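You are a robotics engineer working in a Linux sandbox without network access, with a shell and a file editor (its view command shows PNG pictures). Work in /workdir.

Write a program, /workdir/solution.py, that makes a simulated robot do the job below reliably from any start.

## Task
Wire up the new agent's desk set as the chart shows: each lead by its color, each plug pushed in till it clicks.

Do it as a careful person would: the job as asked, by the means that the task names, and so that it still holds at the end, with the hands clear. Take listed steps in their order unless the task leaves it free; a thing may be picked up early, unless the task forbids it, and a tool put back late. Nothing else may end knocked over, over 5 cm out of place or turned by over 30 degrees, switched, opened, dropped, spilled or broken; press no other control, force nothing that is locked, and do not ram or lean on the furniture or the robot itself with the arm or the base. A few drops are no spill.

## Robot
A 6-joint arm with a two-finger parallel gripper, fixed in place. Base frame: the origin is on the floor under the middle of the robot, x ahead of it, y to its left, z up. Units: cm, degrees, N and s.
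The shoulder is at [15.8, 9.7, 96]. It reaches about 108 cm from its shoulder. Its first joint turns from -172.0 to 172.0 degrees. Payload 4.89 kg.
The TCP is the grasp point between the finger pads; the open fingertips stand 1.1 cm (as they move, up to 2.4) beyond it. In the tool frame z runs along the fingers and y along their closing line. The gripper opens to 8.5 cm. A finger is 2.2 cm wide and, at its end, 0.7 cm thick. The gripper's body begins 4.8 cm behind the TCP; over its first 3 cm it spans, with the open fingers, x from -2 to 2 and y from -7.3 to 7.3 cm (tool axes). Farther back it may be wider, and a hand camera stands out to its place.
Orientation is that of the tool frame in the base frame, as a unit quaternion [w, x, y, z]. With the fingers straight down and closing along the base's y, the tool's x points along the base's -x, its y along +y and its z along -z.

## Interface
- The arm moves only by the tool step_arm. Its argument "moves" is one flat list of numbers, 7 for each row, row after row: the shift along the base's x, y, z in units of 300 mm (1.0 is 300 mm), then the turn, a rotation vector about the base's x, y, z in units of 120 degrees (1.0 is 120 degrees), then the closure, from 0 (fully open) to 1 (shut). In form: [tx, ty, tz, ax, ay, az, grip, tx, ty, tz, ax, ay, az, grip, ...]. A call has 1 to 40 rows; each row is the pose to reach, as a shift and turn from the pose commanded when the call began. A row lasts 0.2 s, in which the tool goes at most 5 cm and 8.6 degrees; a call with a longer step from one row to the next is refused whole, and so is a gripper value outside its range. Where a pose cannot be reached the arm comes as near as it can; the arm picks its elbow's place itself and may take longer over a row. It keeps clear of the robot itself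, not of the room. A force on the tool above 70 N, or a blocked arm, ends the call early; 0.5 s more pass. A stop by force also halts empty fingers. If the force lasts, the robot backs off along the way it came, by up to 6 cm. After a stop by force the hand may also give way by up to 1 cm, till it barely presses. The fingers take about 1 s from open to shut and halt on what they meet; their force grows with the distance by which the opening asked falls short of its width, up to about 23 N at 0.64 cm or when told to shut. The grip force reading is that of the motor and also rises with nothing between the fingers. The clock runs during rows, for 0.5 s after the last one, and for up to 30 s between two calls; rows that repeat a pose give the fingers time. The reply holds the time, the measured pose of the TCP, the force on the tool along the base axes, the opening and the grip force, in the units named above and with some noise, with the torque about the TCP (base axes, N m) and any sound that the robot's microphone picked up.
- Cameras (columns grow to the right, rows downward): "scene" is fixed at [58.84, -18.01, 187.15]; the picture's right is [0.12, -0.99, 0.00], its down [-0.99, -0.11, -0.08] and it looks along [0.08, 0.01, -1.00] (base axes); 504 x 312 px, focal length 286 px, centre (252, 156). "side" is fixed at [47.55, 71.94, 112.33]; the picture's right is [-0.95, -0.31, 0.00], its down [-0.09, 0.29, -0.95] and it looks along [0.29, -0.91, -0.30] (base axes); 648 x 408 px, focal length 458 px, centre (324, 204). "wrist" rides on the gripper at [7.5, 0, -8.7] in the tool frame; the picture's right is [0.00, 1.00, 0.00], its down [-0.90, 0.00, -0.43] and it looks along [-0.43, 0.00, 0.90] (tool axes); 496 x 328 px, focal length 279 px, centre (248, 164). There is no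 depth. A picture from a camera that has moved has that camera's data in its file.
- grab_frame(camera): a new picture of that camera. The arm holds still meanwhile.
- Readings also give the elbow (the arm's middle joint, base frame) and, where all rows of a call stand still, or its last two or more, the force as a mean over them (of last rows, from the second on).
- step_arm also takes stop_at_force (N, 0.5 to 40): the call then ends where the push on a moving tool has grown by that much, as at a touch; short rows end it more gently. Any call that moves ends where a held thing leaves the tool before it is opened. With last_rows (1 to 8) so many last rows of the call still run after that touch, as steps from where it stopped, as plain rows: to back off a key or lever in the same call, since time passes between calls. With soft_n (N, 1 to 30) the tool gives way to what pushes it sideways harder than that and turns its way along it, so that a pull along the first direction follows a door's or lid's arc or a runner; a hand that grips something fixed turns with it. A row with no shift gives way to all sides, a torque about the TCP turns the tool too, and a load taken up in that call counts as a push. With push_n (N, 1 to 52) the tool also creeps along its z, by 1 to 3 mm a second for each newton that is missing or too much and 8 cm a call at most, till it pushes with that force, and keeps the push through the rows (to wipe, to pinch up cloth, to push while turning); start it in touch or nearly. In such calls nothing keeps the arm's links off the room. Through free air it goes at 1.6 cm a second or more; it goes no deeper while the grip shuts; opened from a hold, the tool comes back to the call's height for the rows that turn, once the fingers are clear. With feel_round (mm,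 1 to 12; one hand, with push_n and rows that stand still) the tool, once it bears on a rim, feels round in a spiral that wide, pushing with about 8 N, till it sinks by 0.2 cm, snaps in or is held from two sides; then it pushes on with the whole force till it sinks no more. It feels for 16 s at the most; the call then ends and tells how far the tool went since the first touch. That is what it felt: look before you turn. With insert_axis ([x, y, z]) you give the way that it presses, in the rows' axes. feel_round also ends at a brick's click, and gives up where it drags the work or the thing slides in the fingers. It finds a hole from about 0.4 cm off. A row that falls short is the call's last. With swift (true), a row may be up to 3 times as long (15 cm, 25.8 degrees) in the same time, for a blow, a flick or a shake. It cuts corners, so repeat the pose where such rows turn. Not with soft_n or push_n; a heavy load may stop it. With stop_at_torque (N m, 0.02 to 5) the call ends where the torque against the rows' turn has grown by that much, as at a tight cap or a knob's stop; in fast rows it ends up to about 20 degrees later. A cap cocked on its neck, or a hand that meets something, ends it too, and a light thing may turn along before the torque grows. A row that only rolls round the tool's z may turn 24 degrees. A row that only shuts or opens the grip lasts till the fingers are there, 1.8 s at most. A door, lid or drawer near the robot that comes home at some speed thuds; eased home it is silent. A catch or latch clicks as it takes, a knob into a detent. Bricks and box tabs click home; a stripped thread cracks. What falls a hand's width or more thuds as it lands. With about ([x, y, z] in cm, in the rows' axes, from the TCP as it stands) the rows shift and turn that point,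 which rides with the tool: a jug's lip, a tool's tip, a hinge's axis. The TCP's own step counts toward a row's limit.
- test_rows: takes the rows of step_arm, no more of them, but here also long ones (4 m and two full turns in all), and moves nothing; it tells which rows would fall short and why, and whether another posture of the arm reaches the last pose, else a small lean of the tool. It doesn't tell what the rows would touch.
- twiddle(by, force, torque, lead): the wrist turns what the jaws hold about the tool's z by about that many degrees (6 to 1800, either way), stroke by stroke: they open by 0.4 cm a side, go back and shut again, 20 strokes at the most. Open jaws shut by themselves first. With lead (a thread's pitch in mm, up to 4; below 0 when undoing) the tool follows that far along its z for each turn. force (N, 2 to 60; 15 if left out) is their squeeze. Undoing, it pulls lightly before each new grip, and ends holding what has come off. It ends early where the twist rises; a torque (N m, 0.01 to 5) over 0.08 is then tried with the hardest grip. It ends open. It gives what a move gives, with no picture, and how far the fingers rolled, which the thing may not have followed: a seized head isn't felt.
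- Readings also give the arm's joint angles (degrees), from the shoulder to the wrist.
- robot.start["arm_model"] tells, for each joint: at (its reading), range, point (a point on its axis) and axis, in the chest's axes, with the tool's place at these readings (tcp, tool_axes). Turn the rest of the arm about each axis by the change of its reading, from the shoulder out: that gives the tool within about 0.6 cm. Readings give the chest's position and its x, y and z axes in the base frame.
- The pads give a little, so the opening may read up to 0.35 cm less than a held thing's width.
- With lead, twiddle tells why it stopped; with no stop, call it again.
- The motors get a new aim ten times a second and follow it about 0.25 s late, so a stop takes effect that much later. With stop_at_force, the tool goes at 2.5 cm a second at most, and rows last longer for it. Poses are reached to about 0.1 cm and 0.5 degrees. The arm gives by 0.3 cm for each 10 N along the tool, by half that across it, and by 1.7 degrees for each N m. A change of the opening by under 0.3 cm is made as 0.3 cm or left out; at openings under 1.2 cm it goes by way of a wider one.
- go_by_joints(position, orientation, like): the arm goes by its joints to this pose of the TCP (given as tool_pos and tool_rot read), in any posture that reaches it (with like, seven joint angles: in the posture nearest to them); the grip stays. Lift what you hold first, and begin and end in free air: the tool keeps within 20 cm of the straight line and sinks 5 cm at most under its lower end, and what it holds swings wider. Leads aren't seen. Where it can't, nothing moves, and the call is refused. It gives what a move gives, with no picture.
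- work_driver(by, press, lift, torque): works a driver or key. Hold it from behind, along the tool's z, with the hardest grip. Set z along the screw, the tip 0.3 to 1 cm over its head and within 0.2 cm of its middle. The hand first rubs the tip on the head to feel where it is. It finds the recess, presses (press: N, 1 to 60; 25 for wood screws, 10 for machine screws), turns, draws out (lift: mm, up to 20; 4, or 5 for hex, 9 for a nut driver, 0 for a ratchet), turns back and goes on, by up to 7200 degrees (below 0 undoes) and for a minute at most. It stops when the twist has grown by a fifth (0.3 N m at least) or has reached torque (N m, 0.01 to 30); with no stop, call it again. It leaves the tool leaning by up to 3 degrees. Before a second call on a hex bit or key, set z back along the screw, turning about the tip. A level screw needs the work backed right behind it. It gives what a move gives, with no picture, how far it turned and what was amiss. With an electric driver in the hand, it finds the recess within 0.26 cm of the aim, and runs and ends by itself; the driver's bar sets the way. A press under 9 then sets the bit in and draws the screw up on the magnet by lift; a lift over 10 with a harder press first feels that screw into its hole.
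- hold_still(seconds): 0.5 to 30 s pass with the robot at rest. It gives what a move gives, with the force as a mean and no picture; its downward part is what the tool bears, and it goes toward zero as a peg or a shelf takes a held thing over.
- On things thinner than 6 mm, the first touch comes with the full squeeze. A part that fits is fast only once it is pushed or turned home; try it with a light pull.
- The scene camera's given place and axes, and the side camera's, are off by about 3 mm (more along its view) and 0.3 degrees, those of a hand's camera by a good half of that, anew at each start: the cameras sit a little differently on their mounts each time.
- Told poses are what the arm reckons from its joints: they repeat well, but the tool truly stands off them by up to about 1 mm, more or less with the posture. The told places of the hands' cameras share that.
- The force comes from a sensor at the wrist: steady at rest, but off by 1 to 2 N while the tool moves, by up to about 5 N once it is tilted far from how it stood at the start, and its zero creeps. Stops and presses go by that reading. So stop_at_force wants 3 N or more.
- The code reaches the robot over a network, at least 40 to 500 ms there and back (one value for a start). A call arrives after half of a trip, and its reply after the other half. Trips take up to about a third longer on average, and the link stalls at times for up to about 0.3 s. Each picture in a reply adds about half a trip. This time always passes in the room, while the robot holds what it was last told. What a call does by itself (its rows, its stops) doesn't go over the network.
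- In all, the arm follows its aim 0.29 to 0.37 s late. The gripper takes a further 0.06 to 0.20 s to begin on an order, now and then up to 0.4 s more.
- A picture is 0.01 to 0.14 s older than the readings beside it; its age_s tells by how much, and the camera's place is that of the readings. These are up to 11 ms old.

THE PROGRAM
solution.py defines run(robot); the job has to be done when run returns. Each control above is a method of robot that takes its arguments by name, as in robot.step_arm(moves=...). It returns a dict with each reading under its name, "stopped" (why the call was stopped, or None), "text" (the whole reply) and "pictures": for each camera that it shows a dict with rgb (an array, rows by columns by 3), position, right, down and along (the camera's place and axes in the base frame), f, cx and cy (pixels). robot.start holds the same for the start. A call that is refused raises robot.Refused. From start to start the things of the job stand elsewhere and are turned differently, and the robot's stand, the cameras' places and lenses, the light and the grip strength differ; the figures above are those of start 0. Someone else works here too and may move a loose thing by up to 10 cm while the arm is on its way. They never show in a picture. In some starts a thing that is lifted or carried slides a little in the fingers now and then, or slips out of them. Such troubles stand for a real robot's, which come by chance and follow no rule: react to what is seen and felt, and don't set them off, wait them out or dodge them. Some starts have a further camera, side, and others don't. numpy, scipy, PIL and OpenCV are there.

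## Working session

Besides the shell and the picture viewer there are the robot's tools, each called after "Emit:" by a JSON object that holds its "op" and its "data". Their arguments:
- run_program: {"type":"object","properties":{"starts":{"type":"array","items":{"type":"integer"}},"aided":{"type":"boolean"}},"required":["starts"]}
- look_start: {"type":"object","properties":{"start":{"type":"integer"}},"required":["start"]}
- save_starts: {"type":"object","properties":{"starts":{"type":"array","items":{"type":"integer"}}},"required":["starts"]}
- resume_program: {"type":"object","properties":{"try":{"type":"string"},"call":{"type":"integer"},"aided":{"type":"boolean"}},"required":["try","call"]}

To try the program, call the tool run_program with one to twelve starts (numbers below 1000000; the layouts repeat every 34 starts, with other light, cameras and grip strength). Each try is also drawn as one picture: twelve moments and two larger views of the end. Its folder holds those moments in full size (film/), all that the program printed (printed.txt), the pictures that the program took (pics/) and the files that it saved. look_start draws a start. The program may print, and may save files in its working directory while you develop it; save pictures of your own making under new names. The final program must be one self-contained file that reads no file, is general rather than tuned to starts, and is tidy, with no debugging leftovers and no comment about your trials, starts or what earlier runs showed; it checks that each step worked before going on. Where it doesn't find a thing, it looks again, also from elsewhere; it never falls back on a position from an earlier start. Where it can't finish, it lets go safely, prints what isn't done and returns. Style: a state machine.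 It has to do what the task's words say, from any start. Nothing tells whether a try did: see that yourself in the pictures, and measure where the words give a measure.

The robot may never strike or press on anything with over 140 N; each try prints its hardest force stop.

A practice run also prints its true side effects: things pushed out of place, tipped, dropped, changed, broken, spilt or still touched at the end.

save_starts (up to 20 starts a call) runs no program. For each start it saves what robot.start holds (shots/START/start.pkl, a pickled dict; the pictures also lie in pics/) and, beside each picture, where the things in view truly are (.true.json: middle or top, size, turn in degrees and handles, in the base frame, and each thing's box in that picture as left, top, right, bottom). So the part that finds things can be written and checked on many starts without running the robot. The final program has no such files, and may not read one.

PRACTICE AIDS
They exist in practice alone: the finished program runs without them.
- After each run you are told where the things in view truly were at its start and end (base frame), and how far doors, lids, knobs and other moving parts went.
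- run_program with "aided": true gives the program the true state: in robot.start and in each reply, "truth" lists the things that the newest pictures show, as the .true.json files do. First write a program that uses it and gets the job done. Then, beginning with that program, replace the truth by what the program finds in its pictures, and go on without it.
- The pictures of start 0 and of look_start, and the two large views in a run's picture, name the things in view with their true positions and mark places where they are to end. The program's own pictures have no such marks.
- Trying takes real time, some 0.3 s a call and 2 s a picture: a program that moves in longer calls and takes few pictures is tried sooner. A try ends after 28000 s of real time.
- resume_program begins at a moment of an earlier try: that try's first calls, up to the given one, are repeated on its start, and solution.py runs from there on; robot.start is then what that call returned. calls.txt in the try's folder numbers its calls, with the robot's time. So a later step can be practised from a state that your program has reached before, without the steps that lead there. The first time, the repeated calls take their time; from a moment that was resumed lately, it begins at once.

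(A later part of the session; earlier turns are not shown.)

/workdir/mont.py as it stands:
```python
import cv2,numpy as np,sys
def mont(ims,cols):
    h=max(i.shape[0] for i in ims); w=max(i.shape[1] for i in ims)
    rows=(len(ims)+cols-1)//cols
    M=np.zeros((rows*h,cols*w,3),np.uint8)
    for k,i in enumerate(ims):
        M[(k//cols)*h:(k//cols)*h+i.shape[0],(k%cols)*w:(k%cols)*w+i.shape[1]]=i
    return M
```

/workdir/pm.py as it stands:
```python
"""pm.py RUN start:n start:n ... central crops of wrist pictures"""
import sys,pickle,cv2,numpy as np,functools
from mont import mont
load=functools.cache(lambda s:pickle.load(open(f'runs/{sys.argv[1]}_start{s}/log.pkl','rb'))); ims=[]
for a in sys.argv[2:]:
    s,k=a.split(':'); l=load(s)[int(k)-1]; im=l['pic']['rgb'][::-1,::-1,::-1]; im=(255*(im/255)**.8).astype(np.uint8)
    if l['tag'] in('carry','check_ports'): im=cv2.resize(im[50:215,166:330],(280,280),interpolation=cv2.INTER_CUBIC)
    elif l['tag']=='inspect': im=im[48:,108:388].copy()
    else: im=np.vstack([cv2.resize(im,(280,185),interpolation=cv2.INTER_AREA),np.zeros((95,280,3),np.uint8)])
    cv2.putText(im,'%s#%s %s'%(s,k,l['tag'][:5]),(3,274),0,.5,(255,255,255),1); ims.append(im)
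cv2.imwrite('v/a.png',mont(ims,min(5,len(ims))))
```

```bash
cd /workdir; ls runs/027_start149378 | head; grep -v '^\s*$' runs/027_start149378/printed.txt | sed -n '/#57 release/,$p' | grep -v 'fingers\|survey\|choose' | cut -c1-140 | tail -64; grep -n 'snap\|heard' runs/027_start149378/calls.txt | head -3; cat endv.py
```

```text
calls.txt
film
film.png
log.pkl
pics
printed.txt
solution.py
      call (-2.37 -36.73 5.62) F (-14.21 3.35 0.98) w 1.68 7.590873117939987 stopped in row 7: the force on the tool changed by as much as w
      call (-2.37 -36.73 5.61) F (-0.71 0.48 0.02) w 1.68 None  
576 #66 press_home [0.0s] 
578 #66 release [0.0s] 
      TILT -0.6 lift -0.05 (-9.47 -17.71) ['ora(-9.5 -17.7 38 f0.89)', 'ora(-9.5 -17.7 38 f0.87)'] None
589 #69 inspect [0.1s] ora(-9.5 -17.7 38 f0.89) -> computer USB 2 grip (-10.17 -18.25 2.76 37.77 18.00) cord=False open 2.9 cost 0.0
598 #69 grasp [0.0s] tipz 0.09 w 1.72 
      rear y=-20.5 0.00 -0.04 fit 0.95
606 #70 carry [0.2s] seat (-2.39 -20.46 5.58 0.00 18.27) w 1.72
      call (-3.67 -20.45 5.60) F (-0.40 -0.40 -0.10) w 1.72 8.0  
      call (-2.84 -20.49 5.55) F (-10.67 1.03 1.80) w 1.72 13.0  
611 #70 find_hole [0.0s] 
      call (-2.32 -20.51 5.57) F (-14.92 0.66 0.84) w 1.72 8.730597610935588 stopped in row 7: the force on the tool changed by as much as w
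      call (-2.33 -20.51 5.57) F (-0.86 -0.55 -0.53) w 1.68 None  
614 #70 press_home [0.0s] 
617 #70 release [0.0s] 
      TILT 0.5 lift 0.01 (-2.55 -27.23) ['pur(-2.5 -27.2 -4 f0.92)', 'pur(-2.6 -27.2 -3 f0.90)'] None
627 #73 inspect [0.1s] pur(-2.5 -27.2 -4 f0.92) -> computer USB 1 grip (-3.39 -27.18 2.76 -3.76 18.00) cord=False open 2.9 cost 0.0
636 #73 grasp [0.0s] tipz 0.13 w 1.72 
      rear y=-14.6 0.04 0.04 fit 0.94
647 #74 carry [0.2s] seat (-2.36 -14.52 5.62 0.00 18.30) w 1.68
      call (-3.74 -14.49 5.64) F (-0.30 -0.50 0.40) w 1.68 8.0  
      call (-2.75 -14.49 5.58) F (-9.73 1.34 -1.37) w 1.68 13.0  
652 #74 find_hole [0.0s] 
      call (-2.23 -14.50 5.58) F (-12.73 1.48 -0.17) w 1.68 9.570768624436585  snap
      call (-2.25 -14.50 5.57) F (-4.80 0.20 -2.10) w 1.68 None  
655 #74 press_home [0.0s] 
659 #74 release [0.0s] 
      TILT 0.9 lift 0.03 (-2.56 -33.40) ['pur(-2.5 -33.4 -4 f0.93)', 'pur(-2.6 -33.4 -4 f0.88)'] None
669 #77 inspect [0.0s] pur(-2.5 -33.4 -4 f0.93) -> light USB grip (-6.68 -33.12 2.60 -3.90 6.00) cord=True open 1.6 cost 6.3
      call (-6.65 -33.16 2.51) F (0.20 -0.20 1.30) w 1.64 4.0 stopped in row 8: the force on the tool changed by as much as was aske 
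678 #77 grasp [0.0s] tipz 0.10 w 0.32 
681 #77 draw_out [0.0s] 
695 #77 lay_down [0.5s] 
      TILT 0.6 lift -0.02 (-2.56 -32.05) ['pur(-2.6 -32.1 -3 f0.93)', 'pur(-2.6 -32.0 -3 f0.88)'] None
705 #80 inspect [0.1s] pur(-2.6 -32.1 -3 f0.93) -> light USB grip (-3.42 -32.01 2.76 -2.74 18.00) cord=False open 2.4 cost 0.2
714 #80 grasp [0.0s] tipz 0.15 w 1.68 
      rear y=-28.3 0.08 0.00 fit 0.96
722 #81 carry [0.2s] seat (-2.31 -28.29 5.64 0.00 18.31) w 1.68
      call (-3.66 -28.24 5.61) F (-0.20 0.10 0.50) w 1.68 8.0  
      call (-3.75 -28.32 5.69) F (0.20 -0.00 0.20) w 1.68 8.0  
      call (-2.73 -28.28 5.61) F (-11.78 2.89 -0.57) w 1.68 13.0  
728 #81 find_hole [0.0s] 
      call (-2.24 -28.31 5.61) F (-12.04 3.31 -0.08) w 1.68 7.021206995144643  snap
      call (-2.25 -28.31 5.60) F (-6.60 3.00 -0.70) w 1.68 None  
731 #81 press_home [0.0s] 
734 #81 release [0.0s] 
      rear y=-28.3 0.08 0.00 fit 0.96
      rear y=-20.5 0.04 0.00 fit 0.94
      rear y=-14.5 0.08 0.04 fit 0.96
      rear y=-8.5 0.08 0.04 fit 0.93
      rear y=0.0 0.12 0.04 fit 0.96
      rear y=9.0 -0.04 0.08 fit 0.92
      rear y=15.0 0.00 0.04 fit 0.96
      rear y=21.0 0.08 0.00 fit 0.95
      rear y=28.8 0.12 0.04 fit 0.95
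      rear y=34.2 0.00 0.04 fit 0.93
      rear y=42.0 0.00 0.04 fit 0.95
      rear y=-36.7 0.04 0.00 fit 0.96
759 #93 check_ports [2.3s] 
763 #93 park [0.0s] 
All twelve plugs have clicked home.
763 #93 report [0.0s] 
SUMMARY t=763 plugged 12 {'make_room': 2, 'inspect': 14, 'grasp': 14, 'draw_out': 2, 'carry': 12, 'find_hole': 12, 'lay_down': 2} []
"""endv.py RUN start ... : the last wrist pictures (end check) at the two orange ports, and the end view"""
import sys,cv2,numpy as np
from mont import mont
ims=[]
for s in sys.argv[2:]:
    im=cv2.imread(f'runs/{sys.argv[1]}_start{s}/film.png')[700:1000,657:1262].copy()
    cv2.putText(im,s,(3,20),0,.7,(0,0,0),2); ims.append(im)
cv2.imwrite('v/b.png',mont(ims,2))
```

```bash
cd /workdir; python pm.py 027 56239:73 56239:77 56239:80 56239:82 467998:95 467998:111; grep -v '^\s*$' runs/027_start56239/printed.txt | sed -n '/#6[0-9] choose/,/#85 regrip/p' | grep -v 'fingers\|TILT\|rear\| 8.0 \|None  $\|find_hole\|press_home\|release\|grasp' | cut -c1-170
```

```text
515 #63 choose [0.2s] blu(-19.8 -5.9 4 f0.84) -> phone NET then inspect
522 #65 inspect [0.1s] blu(-19.8 -5.8 6 f0.93) -> phone NET grip (-20.62 -5.89 2.76 5.58 18.00) cord=False open 2.7 cost 0.0
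548 #66 carry [0.2s] seat (-2.35 15.00 5.43 0.00 17.64) w 1.49
      call (-2.95 14.99 5.35) F (-2.27 -0.73 -2.99) w 1.49 13.0  
      call (-2.22 14.97 5.37) F (-9.67 0.04 -3.37) w 1.49 16.12998327668503  snap
565 #68 survey [0.8s] gre(-21.0 34.3 4 f0.90) gre(-22.0 40.0 4 f0.84) blu(-18.5 -8.9 -88 f0.86)
565 #68 choose [0.2s] blu(-18.5 -8.9 -88 f0.86) -> outlet DATA then inspect
574 #70 inspect [0.1s] blu(-18.5 -9.0 -88 f0.90) -> outlet DATA grip (-18.56 -8.19 2.76 -88.03 18.00) cord=False open 2.7 cost 0.0
594 #71 carry [0.2s] seat (-2.35 -0.03 5.46 0.00 18.23) w 1.51
      call (-2.92 -0.06 5.41) F (-3.03 1.19 -3.14) w 1.51 13.0  
      call (-2.21 -0.08 5.44) F (-8.42 0.33 -2.31) w 1.49 15.870191973843518  snap
610 #72 survey [0.3s] gre(-21.1 34.3 4 f0.87) gre(-22.0 40.0 5 f0.85)
610 #72 choose [0.1s] gre(-21.1 34.3 4 f0.87) -> phone AMP then inspect
617 #74 inspect [0.1s] gre(-21.1 34.3 4 f0.93) -> phone AMP grip (-21.90 34.20 2.76 3.56 18.00) cord=False open 2.3 cost 0.0
640 #75 carry [0.2s] seat (-2.26 20.98 5.53 0.00 17.71) w 1.08
      call (-2.96 20.99 5.48) F (-2.38 0.17 -1.24) w 1.08 13.0  
      call (-2.25 20.98 5.50) F (-16.34 0.75 0.57) w 1.08 15.920021925649992  snap
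656 #76 survey [0.3s] gre(-20.3 40.0 87 f0.88)
656 #76 choose [0.1s] gre(-20.3 40.0 87 f0.88) -> headset amp PHONE then inspect
665 #78 inspect [0.1s] gre(-20.4 40.0 87 f0.93) -> headset amp PHONE grip (-20.65 34.88 2.60 87.23 6.00) cord=True open 1.6 cost 4.6
      call (-20.65 34.87 2.47) F (0.50 -0.40 -0.30) w 1.57 4.0 stopped in row 8: the force on the tool changed by as much as was aske 
676 #78 draw_out [0.0s] 
      call (-19.18 38.88 2.78) F (-0.00 -0.30 0.50) w 0.32 4.0 stopped in row 8: the force on the tool changed by as much as was aske 
693 #78 lay_down [0.5s] 
695 #79 survey [0.3s] gre(-14.7 40.4 42 f0.85)
695 #79 choose [0.1s] gre(-14.7 40.4 42 f0.85) -> headset amp PHONE then inspect
703 #81 inspect [0.1s] gre(-14.7 40.5 43 f0.93) -> headset amp PHONE grip (-17.69 37.63 2.60 43.03 6.00) cord=True open 1.6 cost 4.7
      call (-17.63 37.60 2.48) F (0.70 -0.30 0.00) w 1.57 4.0 stopped in row 7: the force on the tool changed by as much as was aske 
      call (-18.98 36.22 3.00) F (3.50 -0.50 0.50) w 0.27 6.0 stopped in row 2: the force on the tool changed by as much as was aske 
713 #81 draw_out [0.0s] 
      call (-19.53 35.77 3.19) F (1.70 -0.20 0.00) w 0.27 7.0 stopped in row 1: the force on the tool changed by as much as was aske 
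722 #81 lay_down [0.5s] 
      call (-19.13 30.03 23.91) F (0.30 -0.50 -1.10) w 8.53 None  pop
724 #82 survey [0.3s] gre(-17.8 38.0 60 f0.87)
724 #82 choose [0.1s] gre(-17.8 38.0 60 f0.87) -> headset amp PHONE then inspect
732 #84 inspect [0.1s] gre(-17.8 38.1 59 f0.93) -> headset amp PHONE grip (-18.16 37.51 2.76 59.06 18.00) cord=False open 2.3 cost 0.1
752 #85 carry [0.2s] seat (-2.12 28.74 5.54 0.00 17.90) w 1.11
      call (-2.72 28.75 5.54) F (-3.55 1.11 0.40) w 1.08 13.0  
      call (-2.60 28.76 5.56) F (-0.40 0.30 -0.70) w 1.08 14.850168793973847 stopped in row 6: the force on the tool changed by as much as was aske 
      call (-2.60 28.77 5.56) F (-0.50 -0.40 2.00) w 1.08 23.29009920042899 stopped in row 8: the force on the tool changed by as much as was aske 
The plug in the headset amp PHONE port is not surely home; pressing it again.
      call (-2.94 28.82 4.94) F (0.60 -0.30 -1.10) w 3.08 5.0  
772 #85 regrip [0.0s] 
```

View /workdir/v/a.png

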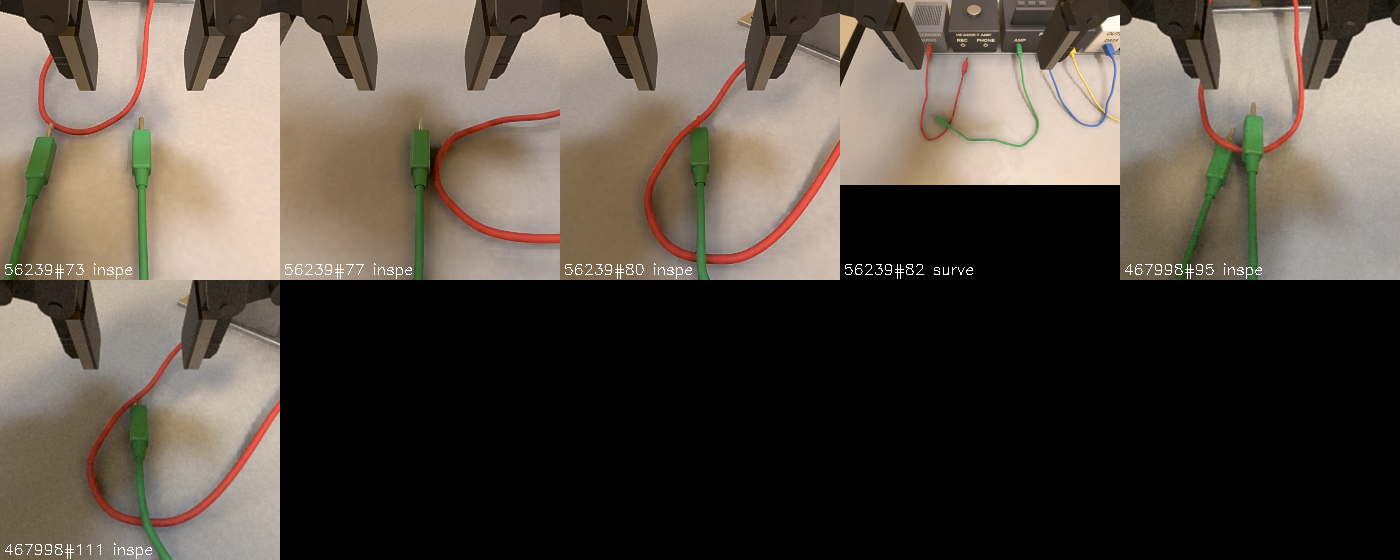

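```bash
cd /workdir && cp -r src src_027 && wc -l src/*.py && cat src/e_job.py
```

```text
  290 src/a_model.py
  368 src/b_see.py
  196 src/c_plan.py
   77 src/d_arm.py
  508 src/e_job.py
 1439 total


# ---------------------------------------------------------------- the job

Sighting = namedtuple("Sighting", "plug table")

FIRST_LOOKS = [Pose(44.0, -20.0, 110.0, 0.0, 28.0), Pose(36.0, -28.0, 114.0, -8.0, 28.0),
               Pose(44.0, -5.0, 114.0, -10.0, 25.0), Pose(44.0, -35.0, 114.0, 10.0, 25.0),
               Pose(44.0, 10.0, 114.0, 15.0, 25.0)]
CHART_LOOKS = [Pose(-22.0, 0.0, 32.0, 0.0, 52.0), Pose(-16.0, -5.0, 30.0, 0.0, 52.0),
               Pose(-20.0, 12.0, 32.0, -10.0, 50.0), Pose(-20.0, -15.0, 32.0, 10.0, 50.0),
               Pose(-28.0, 0.0, 36.0, 0.0, 48.0)]
PORT_LOOKS = [Pose(-10.0, y, 11.0, 0.0, 27.0) for y in (37.0, 22.0, 4.0, -14.0, -30.0)]
TABLE_LOOKS = [Pose(-19.0, y, 24.0) for y in (30.0, 2.0, -26.0)]
FURTHER_LOOKS = [Pose(-14.0, y, 16.0, yaw, 12.0)
                 for y, yaw in ((42.0, -25.0), (16.0, 25.0), (-12.0, -25.0), (-34.0, -15.0))]
PARKED = Pose(-24.0, 0.0, 30.0)
PORT_OFFSETS = [(0.0, 0.0), (0.0, -0.2), (0.0, 0.2), (0.0, -0.4), (0.0, 0.4), (0.18, 0.0), (-0.18, 0.0), (0.0, -0.6),
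                (0.0, -0.8), (0.0, 0.6)]
LOOK_OPENING, ARM_STIFFNESS, SLIGHT_TILT = 4.0, 38.0, 2.5
MOST_TRIES, MOST_PULLS, MOST_REGRIPS = 10, 2, 2


def best_sightings(sightings, wanted):
    """The best sighting of each plug, and no more of a colour than are wanted."""
    rated = {plug._replace(fit=plug.fit - 0.004 * abs(plug.y - table.view.position[1])): table
             for plug, table in sightings}
    plugs = distinct(rated)
    return [Sighting(plug, rated[plug]) for colour, count in wanted.items()
            for plug in [plug for plug in plugs if plug.colour == colour][:count]]


class Wiring:
    """The job as a state machine: each state is a method that returns the next one, or None at the end."""

    def __init__(self, robot):
        self.arm = Arm(robot)
        self.colours = {}  # the chart's colour for each port
        self.pitches = {}  # for each port, the least pitch of the hand at which the arm reaches it well
        self.plugged = {}  # for each port whose plug is in, how many sounds had been heard by then
        self.checked = set()
        self.tries, self.pulls = dict.fromkeys(HUES, 0), dict.fromkeys(HUES, 0)
        self.regrips = dict.fromkeys(PORTS, 0)
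        self.loose, self.failed_grips, self.lead, self.hook = [], [], [], []
        self.plug = self.port = self.table = self.grip = self.seat = None
        self.offsets, self.slide, self.free_force, self.sounds_before = [], 0.0, 0.0, 0
        self.caught, self.empty_surveys = False, 0

    def run(self):
        state = self.locate_set
        while state:
            try:
                state = state()
            except self.arm.robot.Refused as refusal:
                print(f"The robot refused a call: {refusal}")
                state = self.park if self.colours and state != self.park else self.report

    # ------------------------------------------------------------ helpers

    def ports_of(self, colour):
        return [port for port in PORTS if self.colours[port] == colour]

    def open_ports(self, colour):
        return [port for port in self.ports_of(colour) if port not in self.plugged]

    def others(self, plug):
        return [other for other, _ in self.loose
                if other.colour != plug.colour or np.linalg.norm(other.place - plug.place) > 2.0]

    def grips(self, plug, table, port):
        """The ways to take a plug, the best first; those like a failed one, or too flat for the port, come later."""
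        def cost(grip):
            alike = [old for old in self.failed_grips if old.on_cord == grip.on_cord
                     and np.linalg.norm(old.pose.position - grip.pose.position) < 1.5]
            return grip.cost + 4.0 * len(alike) + 3.5 * (not grip.on_cord and self.too_flat(grip, plug, port))

        grips = [grip._replace(cost=cost(grip)) for ways in (body_grips, cord_grips)
                 for grip in ways(plug, table, self.others(plug), self.plugged)]
        return sorted(grips, key=lambda grip: grip.cost)

    def too_flat(self, grip, plug, port):
        """Whether the hand would lean too little at the port, once the plug is held level."""
        return grip.pose.pitch - plug.tilt < self.pitches[port] - 2.0

    def is_caught(self, ends):
        """Whether a loose lead meets a plugged-in cord that is too far from its own ports to stay hooked on."""
        plugs = [plug for plug, _ in ends]
        middle = {colour: np.mean([port.y for port in self.ports_of(colour)]) for colour in HUES}
        far = [other for other in HUES
               if not self.open_ports(other) and abs(middle[other] - middle[plugs[0].colour]) > 23.0]
        return any(table.cords_meet(plugs, other) for _, table in ends for other in far)

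    def least_pitch(self, port):
        reached = (pitch for pitch in PITCHES if self.arm.reaches(pose_at_port(port, pitch).moved(ahead=2.0)))
        return next(reached, PITCHES[-1])

    def can_seat(self, grip):
        """Whether the arm could push the chosen plug home with this grip."""
        return self.arm.reaches(seating_pose(grip.pose, self.plug, self.port).moved(ahead=0.8))

    def near_look(self, plug):
        """A pose from which the camera sees a plug and its cord from near, from behind if there is room."""
        for share in (1.0, 0.5, 0.0):
            for pitch in PITCHES:
                pose = hand_over(Frame(plug.frame.origin, share * plug.yaw), CARRYING - 0.5, pitch, 0.5)
                if hand_is_clear(pose, LOOK_OPENING, self.plugged) and self.arm.reaches(pose):
                    return pose
        return self.within_reach(pose._replace(x=min(pose.x, -6.0)))

    def travel(self, goal, opening):
        """Go to a pose with the empty hand, by way of a height that clears the leads."""
        here = self.arm.pose
        path = [here._replace(x=min(here.x, -8.0), z=max(here.z, 10.0))] if here.z < 9.9 or here.x > -7.9 else []
        if abs(goal.yaw) > 30.0 or goal.z < 9.9:
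            path.append(goal._replace(x=min(goal.x, -8.0), z=max(goal.z, 10.0)))
        return self.arm.move(*path, goal, opening=opening)

    def within_reach(self, pose):
        """A pose for looking, drawn back from the devices till the arm reaches it."""
        for back in (0.0, 3.0, 6.0, 10.0):
            nearer = pose._replace(x=pose.x - back, y=pose.y - back * np.sign(pose.y), pitch=pose.pitch + back)
            if self.arm.reaches(nearer):
                break
        return nearer

    def lower(self, pose):
        """Bring the fingers down to a pose, the last part slowly and ready to stop at a touch."""
        if self.arm.move(pose.moved(up=1.3), hold=0, stop_at_force=5.0):
            self.arm.move(pose, step=0.2, stop_at_force=4.0)

    def lower_to_table(self, pose):
        """Bring the fingertips down till they skim the table; tells whether they got there."""
        self.lower(pose.moved(up=-0.5))
        if self.arm.pose.z - pose.z > 0.1:
            return False
        return self.arm.move(self.arm.pose.moved(up=0.12), hold=0)

    def holding(self):
        if self.grip.on_cord:
            return 0.12 < self.arm.width < CORD + 0.1
        return -0.16 < self.arm.width - self.port.kind.width < 0.08

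    def let_go(self):
        self.arm.set_opening(max(self.grip.opening, self.arm.width + 0.8))
        self.arm.move(self.arm.pose.moved(up=CARRYING), hold=0)

    def carry_to(self, goal):
        """Back what is held out from under any cord, lift it and take it to a pose, turning it clear of the devices."""
        here = self.arm.pose
        height = self.grip.pose.z + CARRYING
        backed = here.moved(ahead=-float(np.clip(self.plug.x - REARMOST, 0.0, 2.0)), up=0.7)
        path = [backed] if here.z < height - 4.0 and hand_is_clear(backed, 2.0, self.plugged) else [here]
        here, back = path[0], -7.0 - 4.0 * min(abs(here.yaw) / 60.0, 1.0)
        path += [here._replace(x=min(here.x, max(here.x - 1.0, back)), z=max(here.z, height - 2.0)),
                 here._replace(x=min(here.x, back), z=height), goal._replace(x=min(goal.x, -7.0), z=height)]
        self.checked.clear()
        return self.arm.move(*path, goal, stop_at_force=7.0) and self.holding()

    def clicked(self):
        """Whether the plug in hand has clicked, and not come free again since."""
        words = [sound.word for sound in self.arm.sounds[self.sounds_before:] if sound.word in ("snap", "click", "pop")]
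        return bool(words) and words[-1] != "pop"

    def push(self):
        """The force with which the hand pushes the plug now."""
        if self.arm.reading["stopped"]:
            self.arm.rest()
        return self.free_force - self.arm.force[0]

    # ------------------------------------------------------------ states: finding the way about

    def locate_set(self):
        pictures = [self.arm.robot.start["pictures"]["wrist"]]
        for pose in FIRST_LOOKS:
            self.arm.move(pose, opening=FULL_OPENING)
            pictures.append(self.arm.picture())
            self.arm.mount = measure_mount([View(picture) for picture in pictures])
            score, desk = find_desk_set(View(pictures[-1], self.arm.mount))
            if score > 0.5:
                self.arm.frame = desk
                return self.read_chart
        print("The desk set was not found.")
        return self.report

    def read_chart(self):
        for pose in CHART_LOOKS:
            self.arm.move(pose)
            wiring = read_chart(self.arm.view())
            if wiring:
                self.colours = dict(zip(PORTS, wiring))
                return self.sight_ports
        print("The chart could not be read.")
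        return self.park

    def sight_ports(self):
        pictures = []
        for back in (0.0, 4.0):
            for pose in PORT_LOOKS:
                self.arm.move(self.within_reach(pose.moved(ahead=-back, up=back / 2)))
                pictures.append(self.arm.picture())
            desk, ports, error = refine_desk_set(pictures, self.arm.mount, self.arm.frame)
            if len(ports) >= 9 and error < 1.0:
                self.arm.frame = desk
                self.pitches = {port: self.least_pitch(port) for port in PORTS}
                return self.survey
        print("The ports could not be made out.")
        return self.park

    def survey(self):
        wanted = {colour: len(self.open_ports(colour)) for colour in HUES}
        if not any(wanted.values()):
            return self.check_ports
        likely = {min(TABLE_LOOKS, key=lambda pose: abs(pose.y - plug.y)) for plug, _ in self.loose} or TABLE_LOOKS
        looks = sorted(TABLE_LOOKS, key=lambda pose: (pose not in likely, abs(pose.y - self.arm.pose.y)))
        sightings = []
        for number, pose in enumerate(looks + FURTHER_LOOKS, 1):
            self.travel(self.within_reach(pose), FULL_OPENING)
            table = TableView(self.arm.view(), self.arm.width, self.plugged)
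            sightings += [Sighting(plug, table) for colour in HUES for port in self.open_ports(colour)[:1]
                          for plug in table.plugs(colour, port.kind)]
            self.loose = best_sightings(sightings, wanted)
            if number >= len(likely) and sum(plug.fit > 0.55 for plug, _ in self.loose) == sum(wanted.values()):
                break
        return self.choose

    def choose(self):
        """Finish the lead that is begun, else begin one that lies on top and whose cord will hang over few others."""
        leads = {colour: [seen for seen in self.loose if seen.plug.colour == colour] for colour in HUES}
        plugs = {colour: [plug for plug, _ in ends] for colour, ends in leads.items()}
        covered = {colour: any(crossings(*end, CORD_LENGTH / 2) for end in ends) for colour, ends in leads.items()}
        near = [colour for colour, pair in plugs.items()
                if len(pair) == 2 and np.mean([plug.x for plug in pair]) > BEHIND_LOOPS]
        hooks = {colour: hook_path(leads[colour]) if self.pulls[colour] < MOST_PULLS else [] for colour in near}
        hanging = [self.ports_of(colour) for colour in HUES if not self.open_ports(colour)]
        options = []
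        for colour, ends in leads.items():
            if not ends or self.tries[colour] >= MOST_TRIES:
                continue
            begun = len(self.open_ports(colour)) == 1
            (plug, table), port = next_move(ends, self.open_ports(colour))
            caught = not begun and self.is_caught(ends)
            if caught:
                port = max(self.ports_of(colour), key=lambda port: abs(port.y - plug.y))
            grips = self.grips(plug, table, port)
            in_way = [other for other in near if other != colour and not (begun and covered[other])
                      and lies_in_loop(plugs[other], self.ports_of(colour))]
            if hooks.get(colour) and (covered[colour] or not grips or grips[0].on_cord
                                      or any(lies_in_loop(plugs[colour], ports) for ports in hanging)):
                in_way.insert(0, colour)
            to_pull = [other for other in in_way if hooks[other]]
            if not grips and not to_pull:
                continue
            cost = (grips[0].cost if grips else 0.0) + 0.02 * abs(plug.y - self.arm.pose.y)
            cost += 0.5 * self.tries[colour] + 25.0 * max(self.tries[colour] - 3, 0)  # a stubborn lead gives way
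            cost += -60.0 if begun else 20.0 * (len(ends) < 2) + covered[colour] * (5.0 if colour in to_pull else 25.0)
            cost += sum(trouble_of_pull(plugs[other], self.ports_of(other)) + 6.0 * (not hooks[other])
                        for other in in_way)
            options.append((cost, plug, port, caught, to_pull))
        if not options:
            self.empty_surveys += 1
            return self.survey if self.empty_surveys < 3 else self.check_ports
        _, self.plug, self.port, self.caught, to_pull = min(options, key=lambda option: option[0])
        if to_pull:
            self.lead, self.hook = leads[to_pull[0]], hooks[to_pull[0]]
            return self.make_room
        return self.inspect

    def make_room(self):
        """Draw a loose lead away from the devices, with the shut fingers as a hook in its loop."""
        self.pulls[self.lead[0].plug.colour] += 1
        path = [hand_over(frame, SKIMMING, 2.0) for frame in self.hook]
        while path and not self.arm.reaches(path[-1]):
            path.pop()
        if not path or not way_down_is_clear(path[0], 0.0, self.plugged):
            return self.choose
        self.travel(path[0].moved(up=CARRYING), 0.0)
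        if self.lower_to_table(path[0]):
            self.arm.move(*(pose._replace(z=self.arm.pose.z) for pose in path[1:]), stop_at_force=7.0)
        self.arm.move(self.arm.pose.moved(ahead=0.6, up=0.8), self.arm.pose.moved(ahead=0.6, up=CARRYING), hold=0)
        return self.survey

    # ------------------------------------------------------------ states: one plug

    def inspect(self):
        """Look at the chosen plug from near."""
        self.tries[self.plug.colour] += 1
        for _ in range(3):
            expected = self.plug
            self.travel(self.near_look(expected), LOOK_OPENING)
            self.table = TableView(self.arm.view(), self.arm.width, self.plugged)
            found = self.table.plugs(expected.colour, expected.kind)
            near = [plug for plug in found if np.linalg.norm(plug.place - expected.place) < 3.0]
            if not near:
                return self.survey
            self.plug = max(near, key=lambda plug: plug.fit - 0.1 * np.linalg.norm(plug.place - expected.place))
            shift, twist = np.linalg.norm(self.plug.place - expected.place), abs(wrap(self.plug.yaw - expected.yaw))
            if shift < 1.2 and twist < 25.0:
                break
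        return self.measure_tilt

    def measure_tilt(self):
        """Look at the plug from aside, as its cord may hold it tilted; the other side has to bear that out."""
        arm, behind, found = self.arm, self.arm.pose, []
        for pose in (behind.moved(left=9.0, up=1.0), behind.moved(left=-9.0, up=1.0)):
            if hand_is_clear(pose, LOOK_OPENING, self.plugged) and arm.reaches(pose):
                arm.move(behind.moved(up=1.0), pose)
                table = TableView(arm.view(), arm.width, self.plugged)
                if (seen := table.fit(self.plug)).fit > 0.6:
                    found.append(triangulate(Sighting(self.plug, self.table), Sighting(seen, table)))
                    if abs(found[-1].tilt) < SLIGHT_TILT:
                        break
        arm.move(behind, hold=0)
        plug = min(found, key=lambda plug: abs(plug.tilt), default=self.plug)
        if SLIGHT_TILT < abs(plug.tilt) < 30.0 and -0.15 < plug.lift < 1.2:
            self.plug = plug._replace(tilt=min(plug.tilt, PITCHES[-1] - self.pitches[self.port]))
        return self.plan_grip

    def plan_grip(self):
        for grip in self.grips(self.plug, self.table, self.port):
            to_lay_down = grip.on_cord or self.too_flat(grip, self.plug, self.port)
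            if self.arm.reaches(grip.pose) and (to_lay_down or self.can_seat(grip)):
                self.grip = grip
                return self.grasp
        return self.survey

    def grasp(self):
        grip, arm = self.grip, self.arm
        arm.move(grip.pose.moved(up=4.0), opening=grip.opening)
        if grip.on_cord:
            down = self.lower_to_table(grip.pose)
        else:
            self.lower(grip.pose)
            down = arm.pose.z - fingertip_drop(grip.pose.pitch) < HIGH_GRIP + 0.15
        if down:
            height = arm.pose.z
            if not grip.on_cord:
                arm.set_opening(self.plug.kind.width - 0.2)  # lightly at first: the fingers ride up on a tilted plug
            if grip.on_cord or arm.width < self.plug.kind.width + 0.2:
                arm.set_opening(0.0)
            if self.holding() and arm.pose.z < height + 0.15:
                self.grip = grip._replace(pose=arm.pose)
                if grip.on_cord:
                    return self.draw_out
                x, y, _ = arm.pose.moved(ahead=(self.plug.place - arm.pose[:2]) @ heading(arm.pose.yaw)[:2]).position
                self.plug = self.plug._replace(x=x, y=y, yaw=arm.pose.yaw)
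                if self.too_flat(grip, self.plug, self.port):
                    return self.lay_down
                return self.unthread if self.caught else self.carry
        print(f"The grip on the {self.plug.colour} lead did not hold; trying anew.")
        self.failed_grips.append(grip)
        self.let_go()
        return self.survey

    def draw_out(self):
        """Draw a plug back by its cord, from under or beside whatever is in the way."""
        here = self.arm.pose
        inward = heading(here.yaw)[0]
        room = (self.plug.x - REARMOST if inward > 0.0 else -here.x - 10.0) / max(abs(inward), 0.1)
        way = max(crossings(self.plug, self.table, NEAR_PLUG), default=0.0) + 5.0
        self.arm.move(here.moved(ahead=-np.clip(room, 0.0, way), up=0.8), stop_at_force=6.0)
        return self.lay_down if self.holding() else self.recover

    def unthread(self):
        """Lift the lead till it hangs free of the other cords, and lay it out straight on the way to its port."""
        arm, side = self.arm, np.sign(self.port.y - self.plug.y)
        end = Pose(REARMOST - 1.0, self.port.y, self.grip.pose.z + CARRYING, 90.0 * side, self.grip.pose.pitch)
        tops = [end.moved(ahead=-CORD_LENGTH - 4.0, up=up) for up in (46.0, 42.0, 38.0, 34.0)]
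        top = next((pose for pose in tops if arm.reaches(pose)), tops[-1])
        self.carry_to(arm.pose._replace(x=min(arm.pose.x, -12.0), z=end.z + 4.0))
        if self.holding() and arm.move(top, stop_at_force=5.0):
            arm.move(tops[-1], end, stop_at_force=5.0)
        return self.carry if self.holding() else self.recover

    def carry(self):
        """Take the plug before its port and see that it still sits in the fingers as it was taken."""
        self.seat = seating_pose(self.grip.pose, self.plug, self.port)
        front = self.seat.moved(ahead=-self.plug.kind.tip - 0.8)
        arrived = self.carry_to(front)
        if not self.holding():
            return self.recover
        view, here = self.arm.view(), self.arm.pose
        self.table = TableView(view, self.arm.width, self.plugged)
        middle = here.position + here.axes @ self.seat.axes.T @ (seated_middle(self.port) - self.seat.position)
        self.slide, left, _ = rear_offset(view, self.plug.colour, self.table.white, self.port.kind, middle, here.yaw)
        if not arrived or abs(self.slide) > 0.7:
            return self.lay_down
        self.seat = self.seat.moved(left=port_aside(view, self.port) - float(np.clip(left, -0.1, 0.1)))
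        self.offsets, self.regrips[self.port] = list(PORT_OFFSETS), 0
        return self.find_hole

    def find_hole(self):
        """Enter the port gently; where the tip meets the rim, draw back and try a little aside."""
        arm = self.arm
        touch = self.seat.moved(ahead=SEATED_GAP - self.port.kind.tip)
        while self.offsets:
            start = touch.moved(-0.5 - max(self.slide, 0.0), *self.offsets.pop(0))
            for _ in range(3):
                if np.any(np.abs(arm.pose.position - start.position) > (0.15, 0.05, 0.06)):
                    arm.move(start, stop_at_force=8.0)
            self.free_force, self.sounds_before = arm.force[0], len(arm.sounds)
            went_in = arm.move(arm.pose._replace(x=touch.x + 0.7), step=0.13, hold=2, stop_at_force=13.0)
            if not self.holding():
                return self.recover
            if went_in or self.clicked() or arm.pose.x - touch.x > 0.2:
                return self.press_home
            arm.move(arm.pose._replace(x=start.x), hold=0)
        return self.lay_down

    def press_home(self):
        """Push harder by steps till the plug clicks."""
        arm, was_home = self.arm, self.port in self.plugged
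        for force in (17.0, 22.0) + (28.0, 33.0)[:0 if was_home else self.regrips[self.port]]:
            if self.clicked():
                break
            more = max(force - self.push(), 2.0)
            way = max(self.seat.x - arm.pose.x, 0.0) + more / ARM_STIFFNESS
            arm.move(arm.pose.moved(ahead=way), step=0.13, hold=2, stop_at_force=more + 2.0)
        excess = self.push() - 4.0
        if excess > 1.0:
            arm.move(arm.pose.moved(ahead=-excess / ARM_STIFFNESS), hold=0)
        if self.clicked() or was_home:
            return self.release
        self.slide = arm.pose.x - self.seat.x
        if self.regrips[self.port] < MOST_REGRIPS and self.slide > 0.55 - self.port.kind.tip:
            return self.regrip
        arm.move(arm.pose._replace(x=self.seat.x - self.port.kind.tip - 0.5), step=0.15, stop_at_force=25.0)
        if not self.holding():
            return self.recover
        return self.lay_down if self.regrips[self.port] else self.find_hole

    def regrip(self):
        """Take a plug anew where it stands in its port, squarely and by the whole of its sides."""
        print(f"The plug in the {self.port.name} port is not surely home; pressing it again.")
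        arm, opening = self.arm, self.port.kind.width + 2.0
        self.regrips[self.port] += 1
        self.seat = pose_at_port(self.port, self.pitches[self.port])
        pose = self.seat.moved(ahead=float(np.clip(self.slide, -0.9, 0.0)))
        arm.set_opening(opening)
        arm.move(pose, step=0.5, stop_at_force=5.0)
        self.free_force = arm.force[0]
        arm.set_opening(0.0)
        self.plug = plug_in(self.port, self.colours[self.port])
        self.grip = Grip(hand_over(self.plug.frame, LOW_GRIP, pose.pitch, -0.15), opening, False, 0.0)
        if self.holding():
            return self.press_home
        self.plugged.pop(self.port, None)
        return self.recover

    def release(self):
        self.plugged[self.port] = len(self.arm.sounds)
        self.arm.set_opening(self.port.kind.width + 1.1)
        self.arm.move(self.arm.pose.moved(ahead=-0.4, up=2.0), self.arm.pose.moved(ahead=-3.0, up=5.0), hold=0)
        self.loose = [seen for seen in self.loose if seen.plug in self.others(self.plug)]
        self.tries = dict.fromkeys(HUES, 0)
        return self.survey

    def lay_down(self):
        """Lay the held plug on a clear spot, pointing at the devices, to take it anew."""
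        spot = clear_spot(self.arm.pose, self.plug.colour, self.table, self.port, self.others(self.plug), self.plugged)
        pose = carried_along(self.grip.pose, self.plug.frame, spot)
        if self.carry_to(pose.moved(up=3.0)):
            self.lower(pose.moved(up=0.05))
        elif self.holding():
            self.lower(self.arm.pose._replace(z=pose.z + 0.05))
        self.let_go()
        return self.survey

    def recover(self):
        """The plug has left the fingers: open them and look for it."""
        print(f"The {self.plug.colour} lead has slipped out of the fingers; looking for it.")
        self.let_go()
        return self.survey

    # ------------------------------------------------------------ states: the end

    def check_ports(self):
        """Look at each plug from near, and press home again any that a cord may have tugged."""
        arm = self.arm
        while unchecked := [port for port in self.plugged if port not in self.checked]:
            self.port = port = min(unchecked, key=lambda port: abs(port.y - arm.pose.y))
            pose = pose_at_port(port, self.pitches[port])
            arm.move(pose.moved(ahead=-0.5, up=2.2 + pose.pitch / 10.0), opening=LOOK_OPENING)
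            view = arm.view()
            white = TableView(view, arm.width, self.plugged).white
            self.slide, left, fit = rear_offset(view, self.colours[port], white, port.kind, seated_middle(port))
            popped = any(word == "pop" and abs(y - port.y) < 30.0 for word, y in arm.sounds[self.plugged[port]:])
            askew = abs(left) > 0.1 + 0.05 * self.regrips[port]
            if (popped or askew or self.slide < -0.15 or fit < 0.8) and self.regrips[port] <= MOST_REGRIPS:
                self.sounds_before = len(arm.sounds)
                return self.regrip
            self.checked.add(port)
        return self.park

    def park(self):
        self.travel(PARKED, FULL_OPENING)
        return self.report

    def report(self):
        for port in PORTS:
            if port not in self.plugged:
                print(f"Not done: the {port.name} port has no plug in it.")
        if len(self.plugged) == len(PORTS):
            print("All twelve plugs have clicked home.")
        return None


def run(robot):
    Wiring(robot).run()
```

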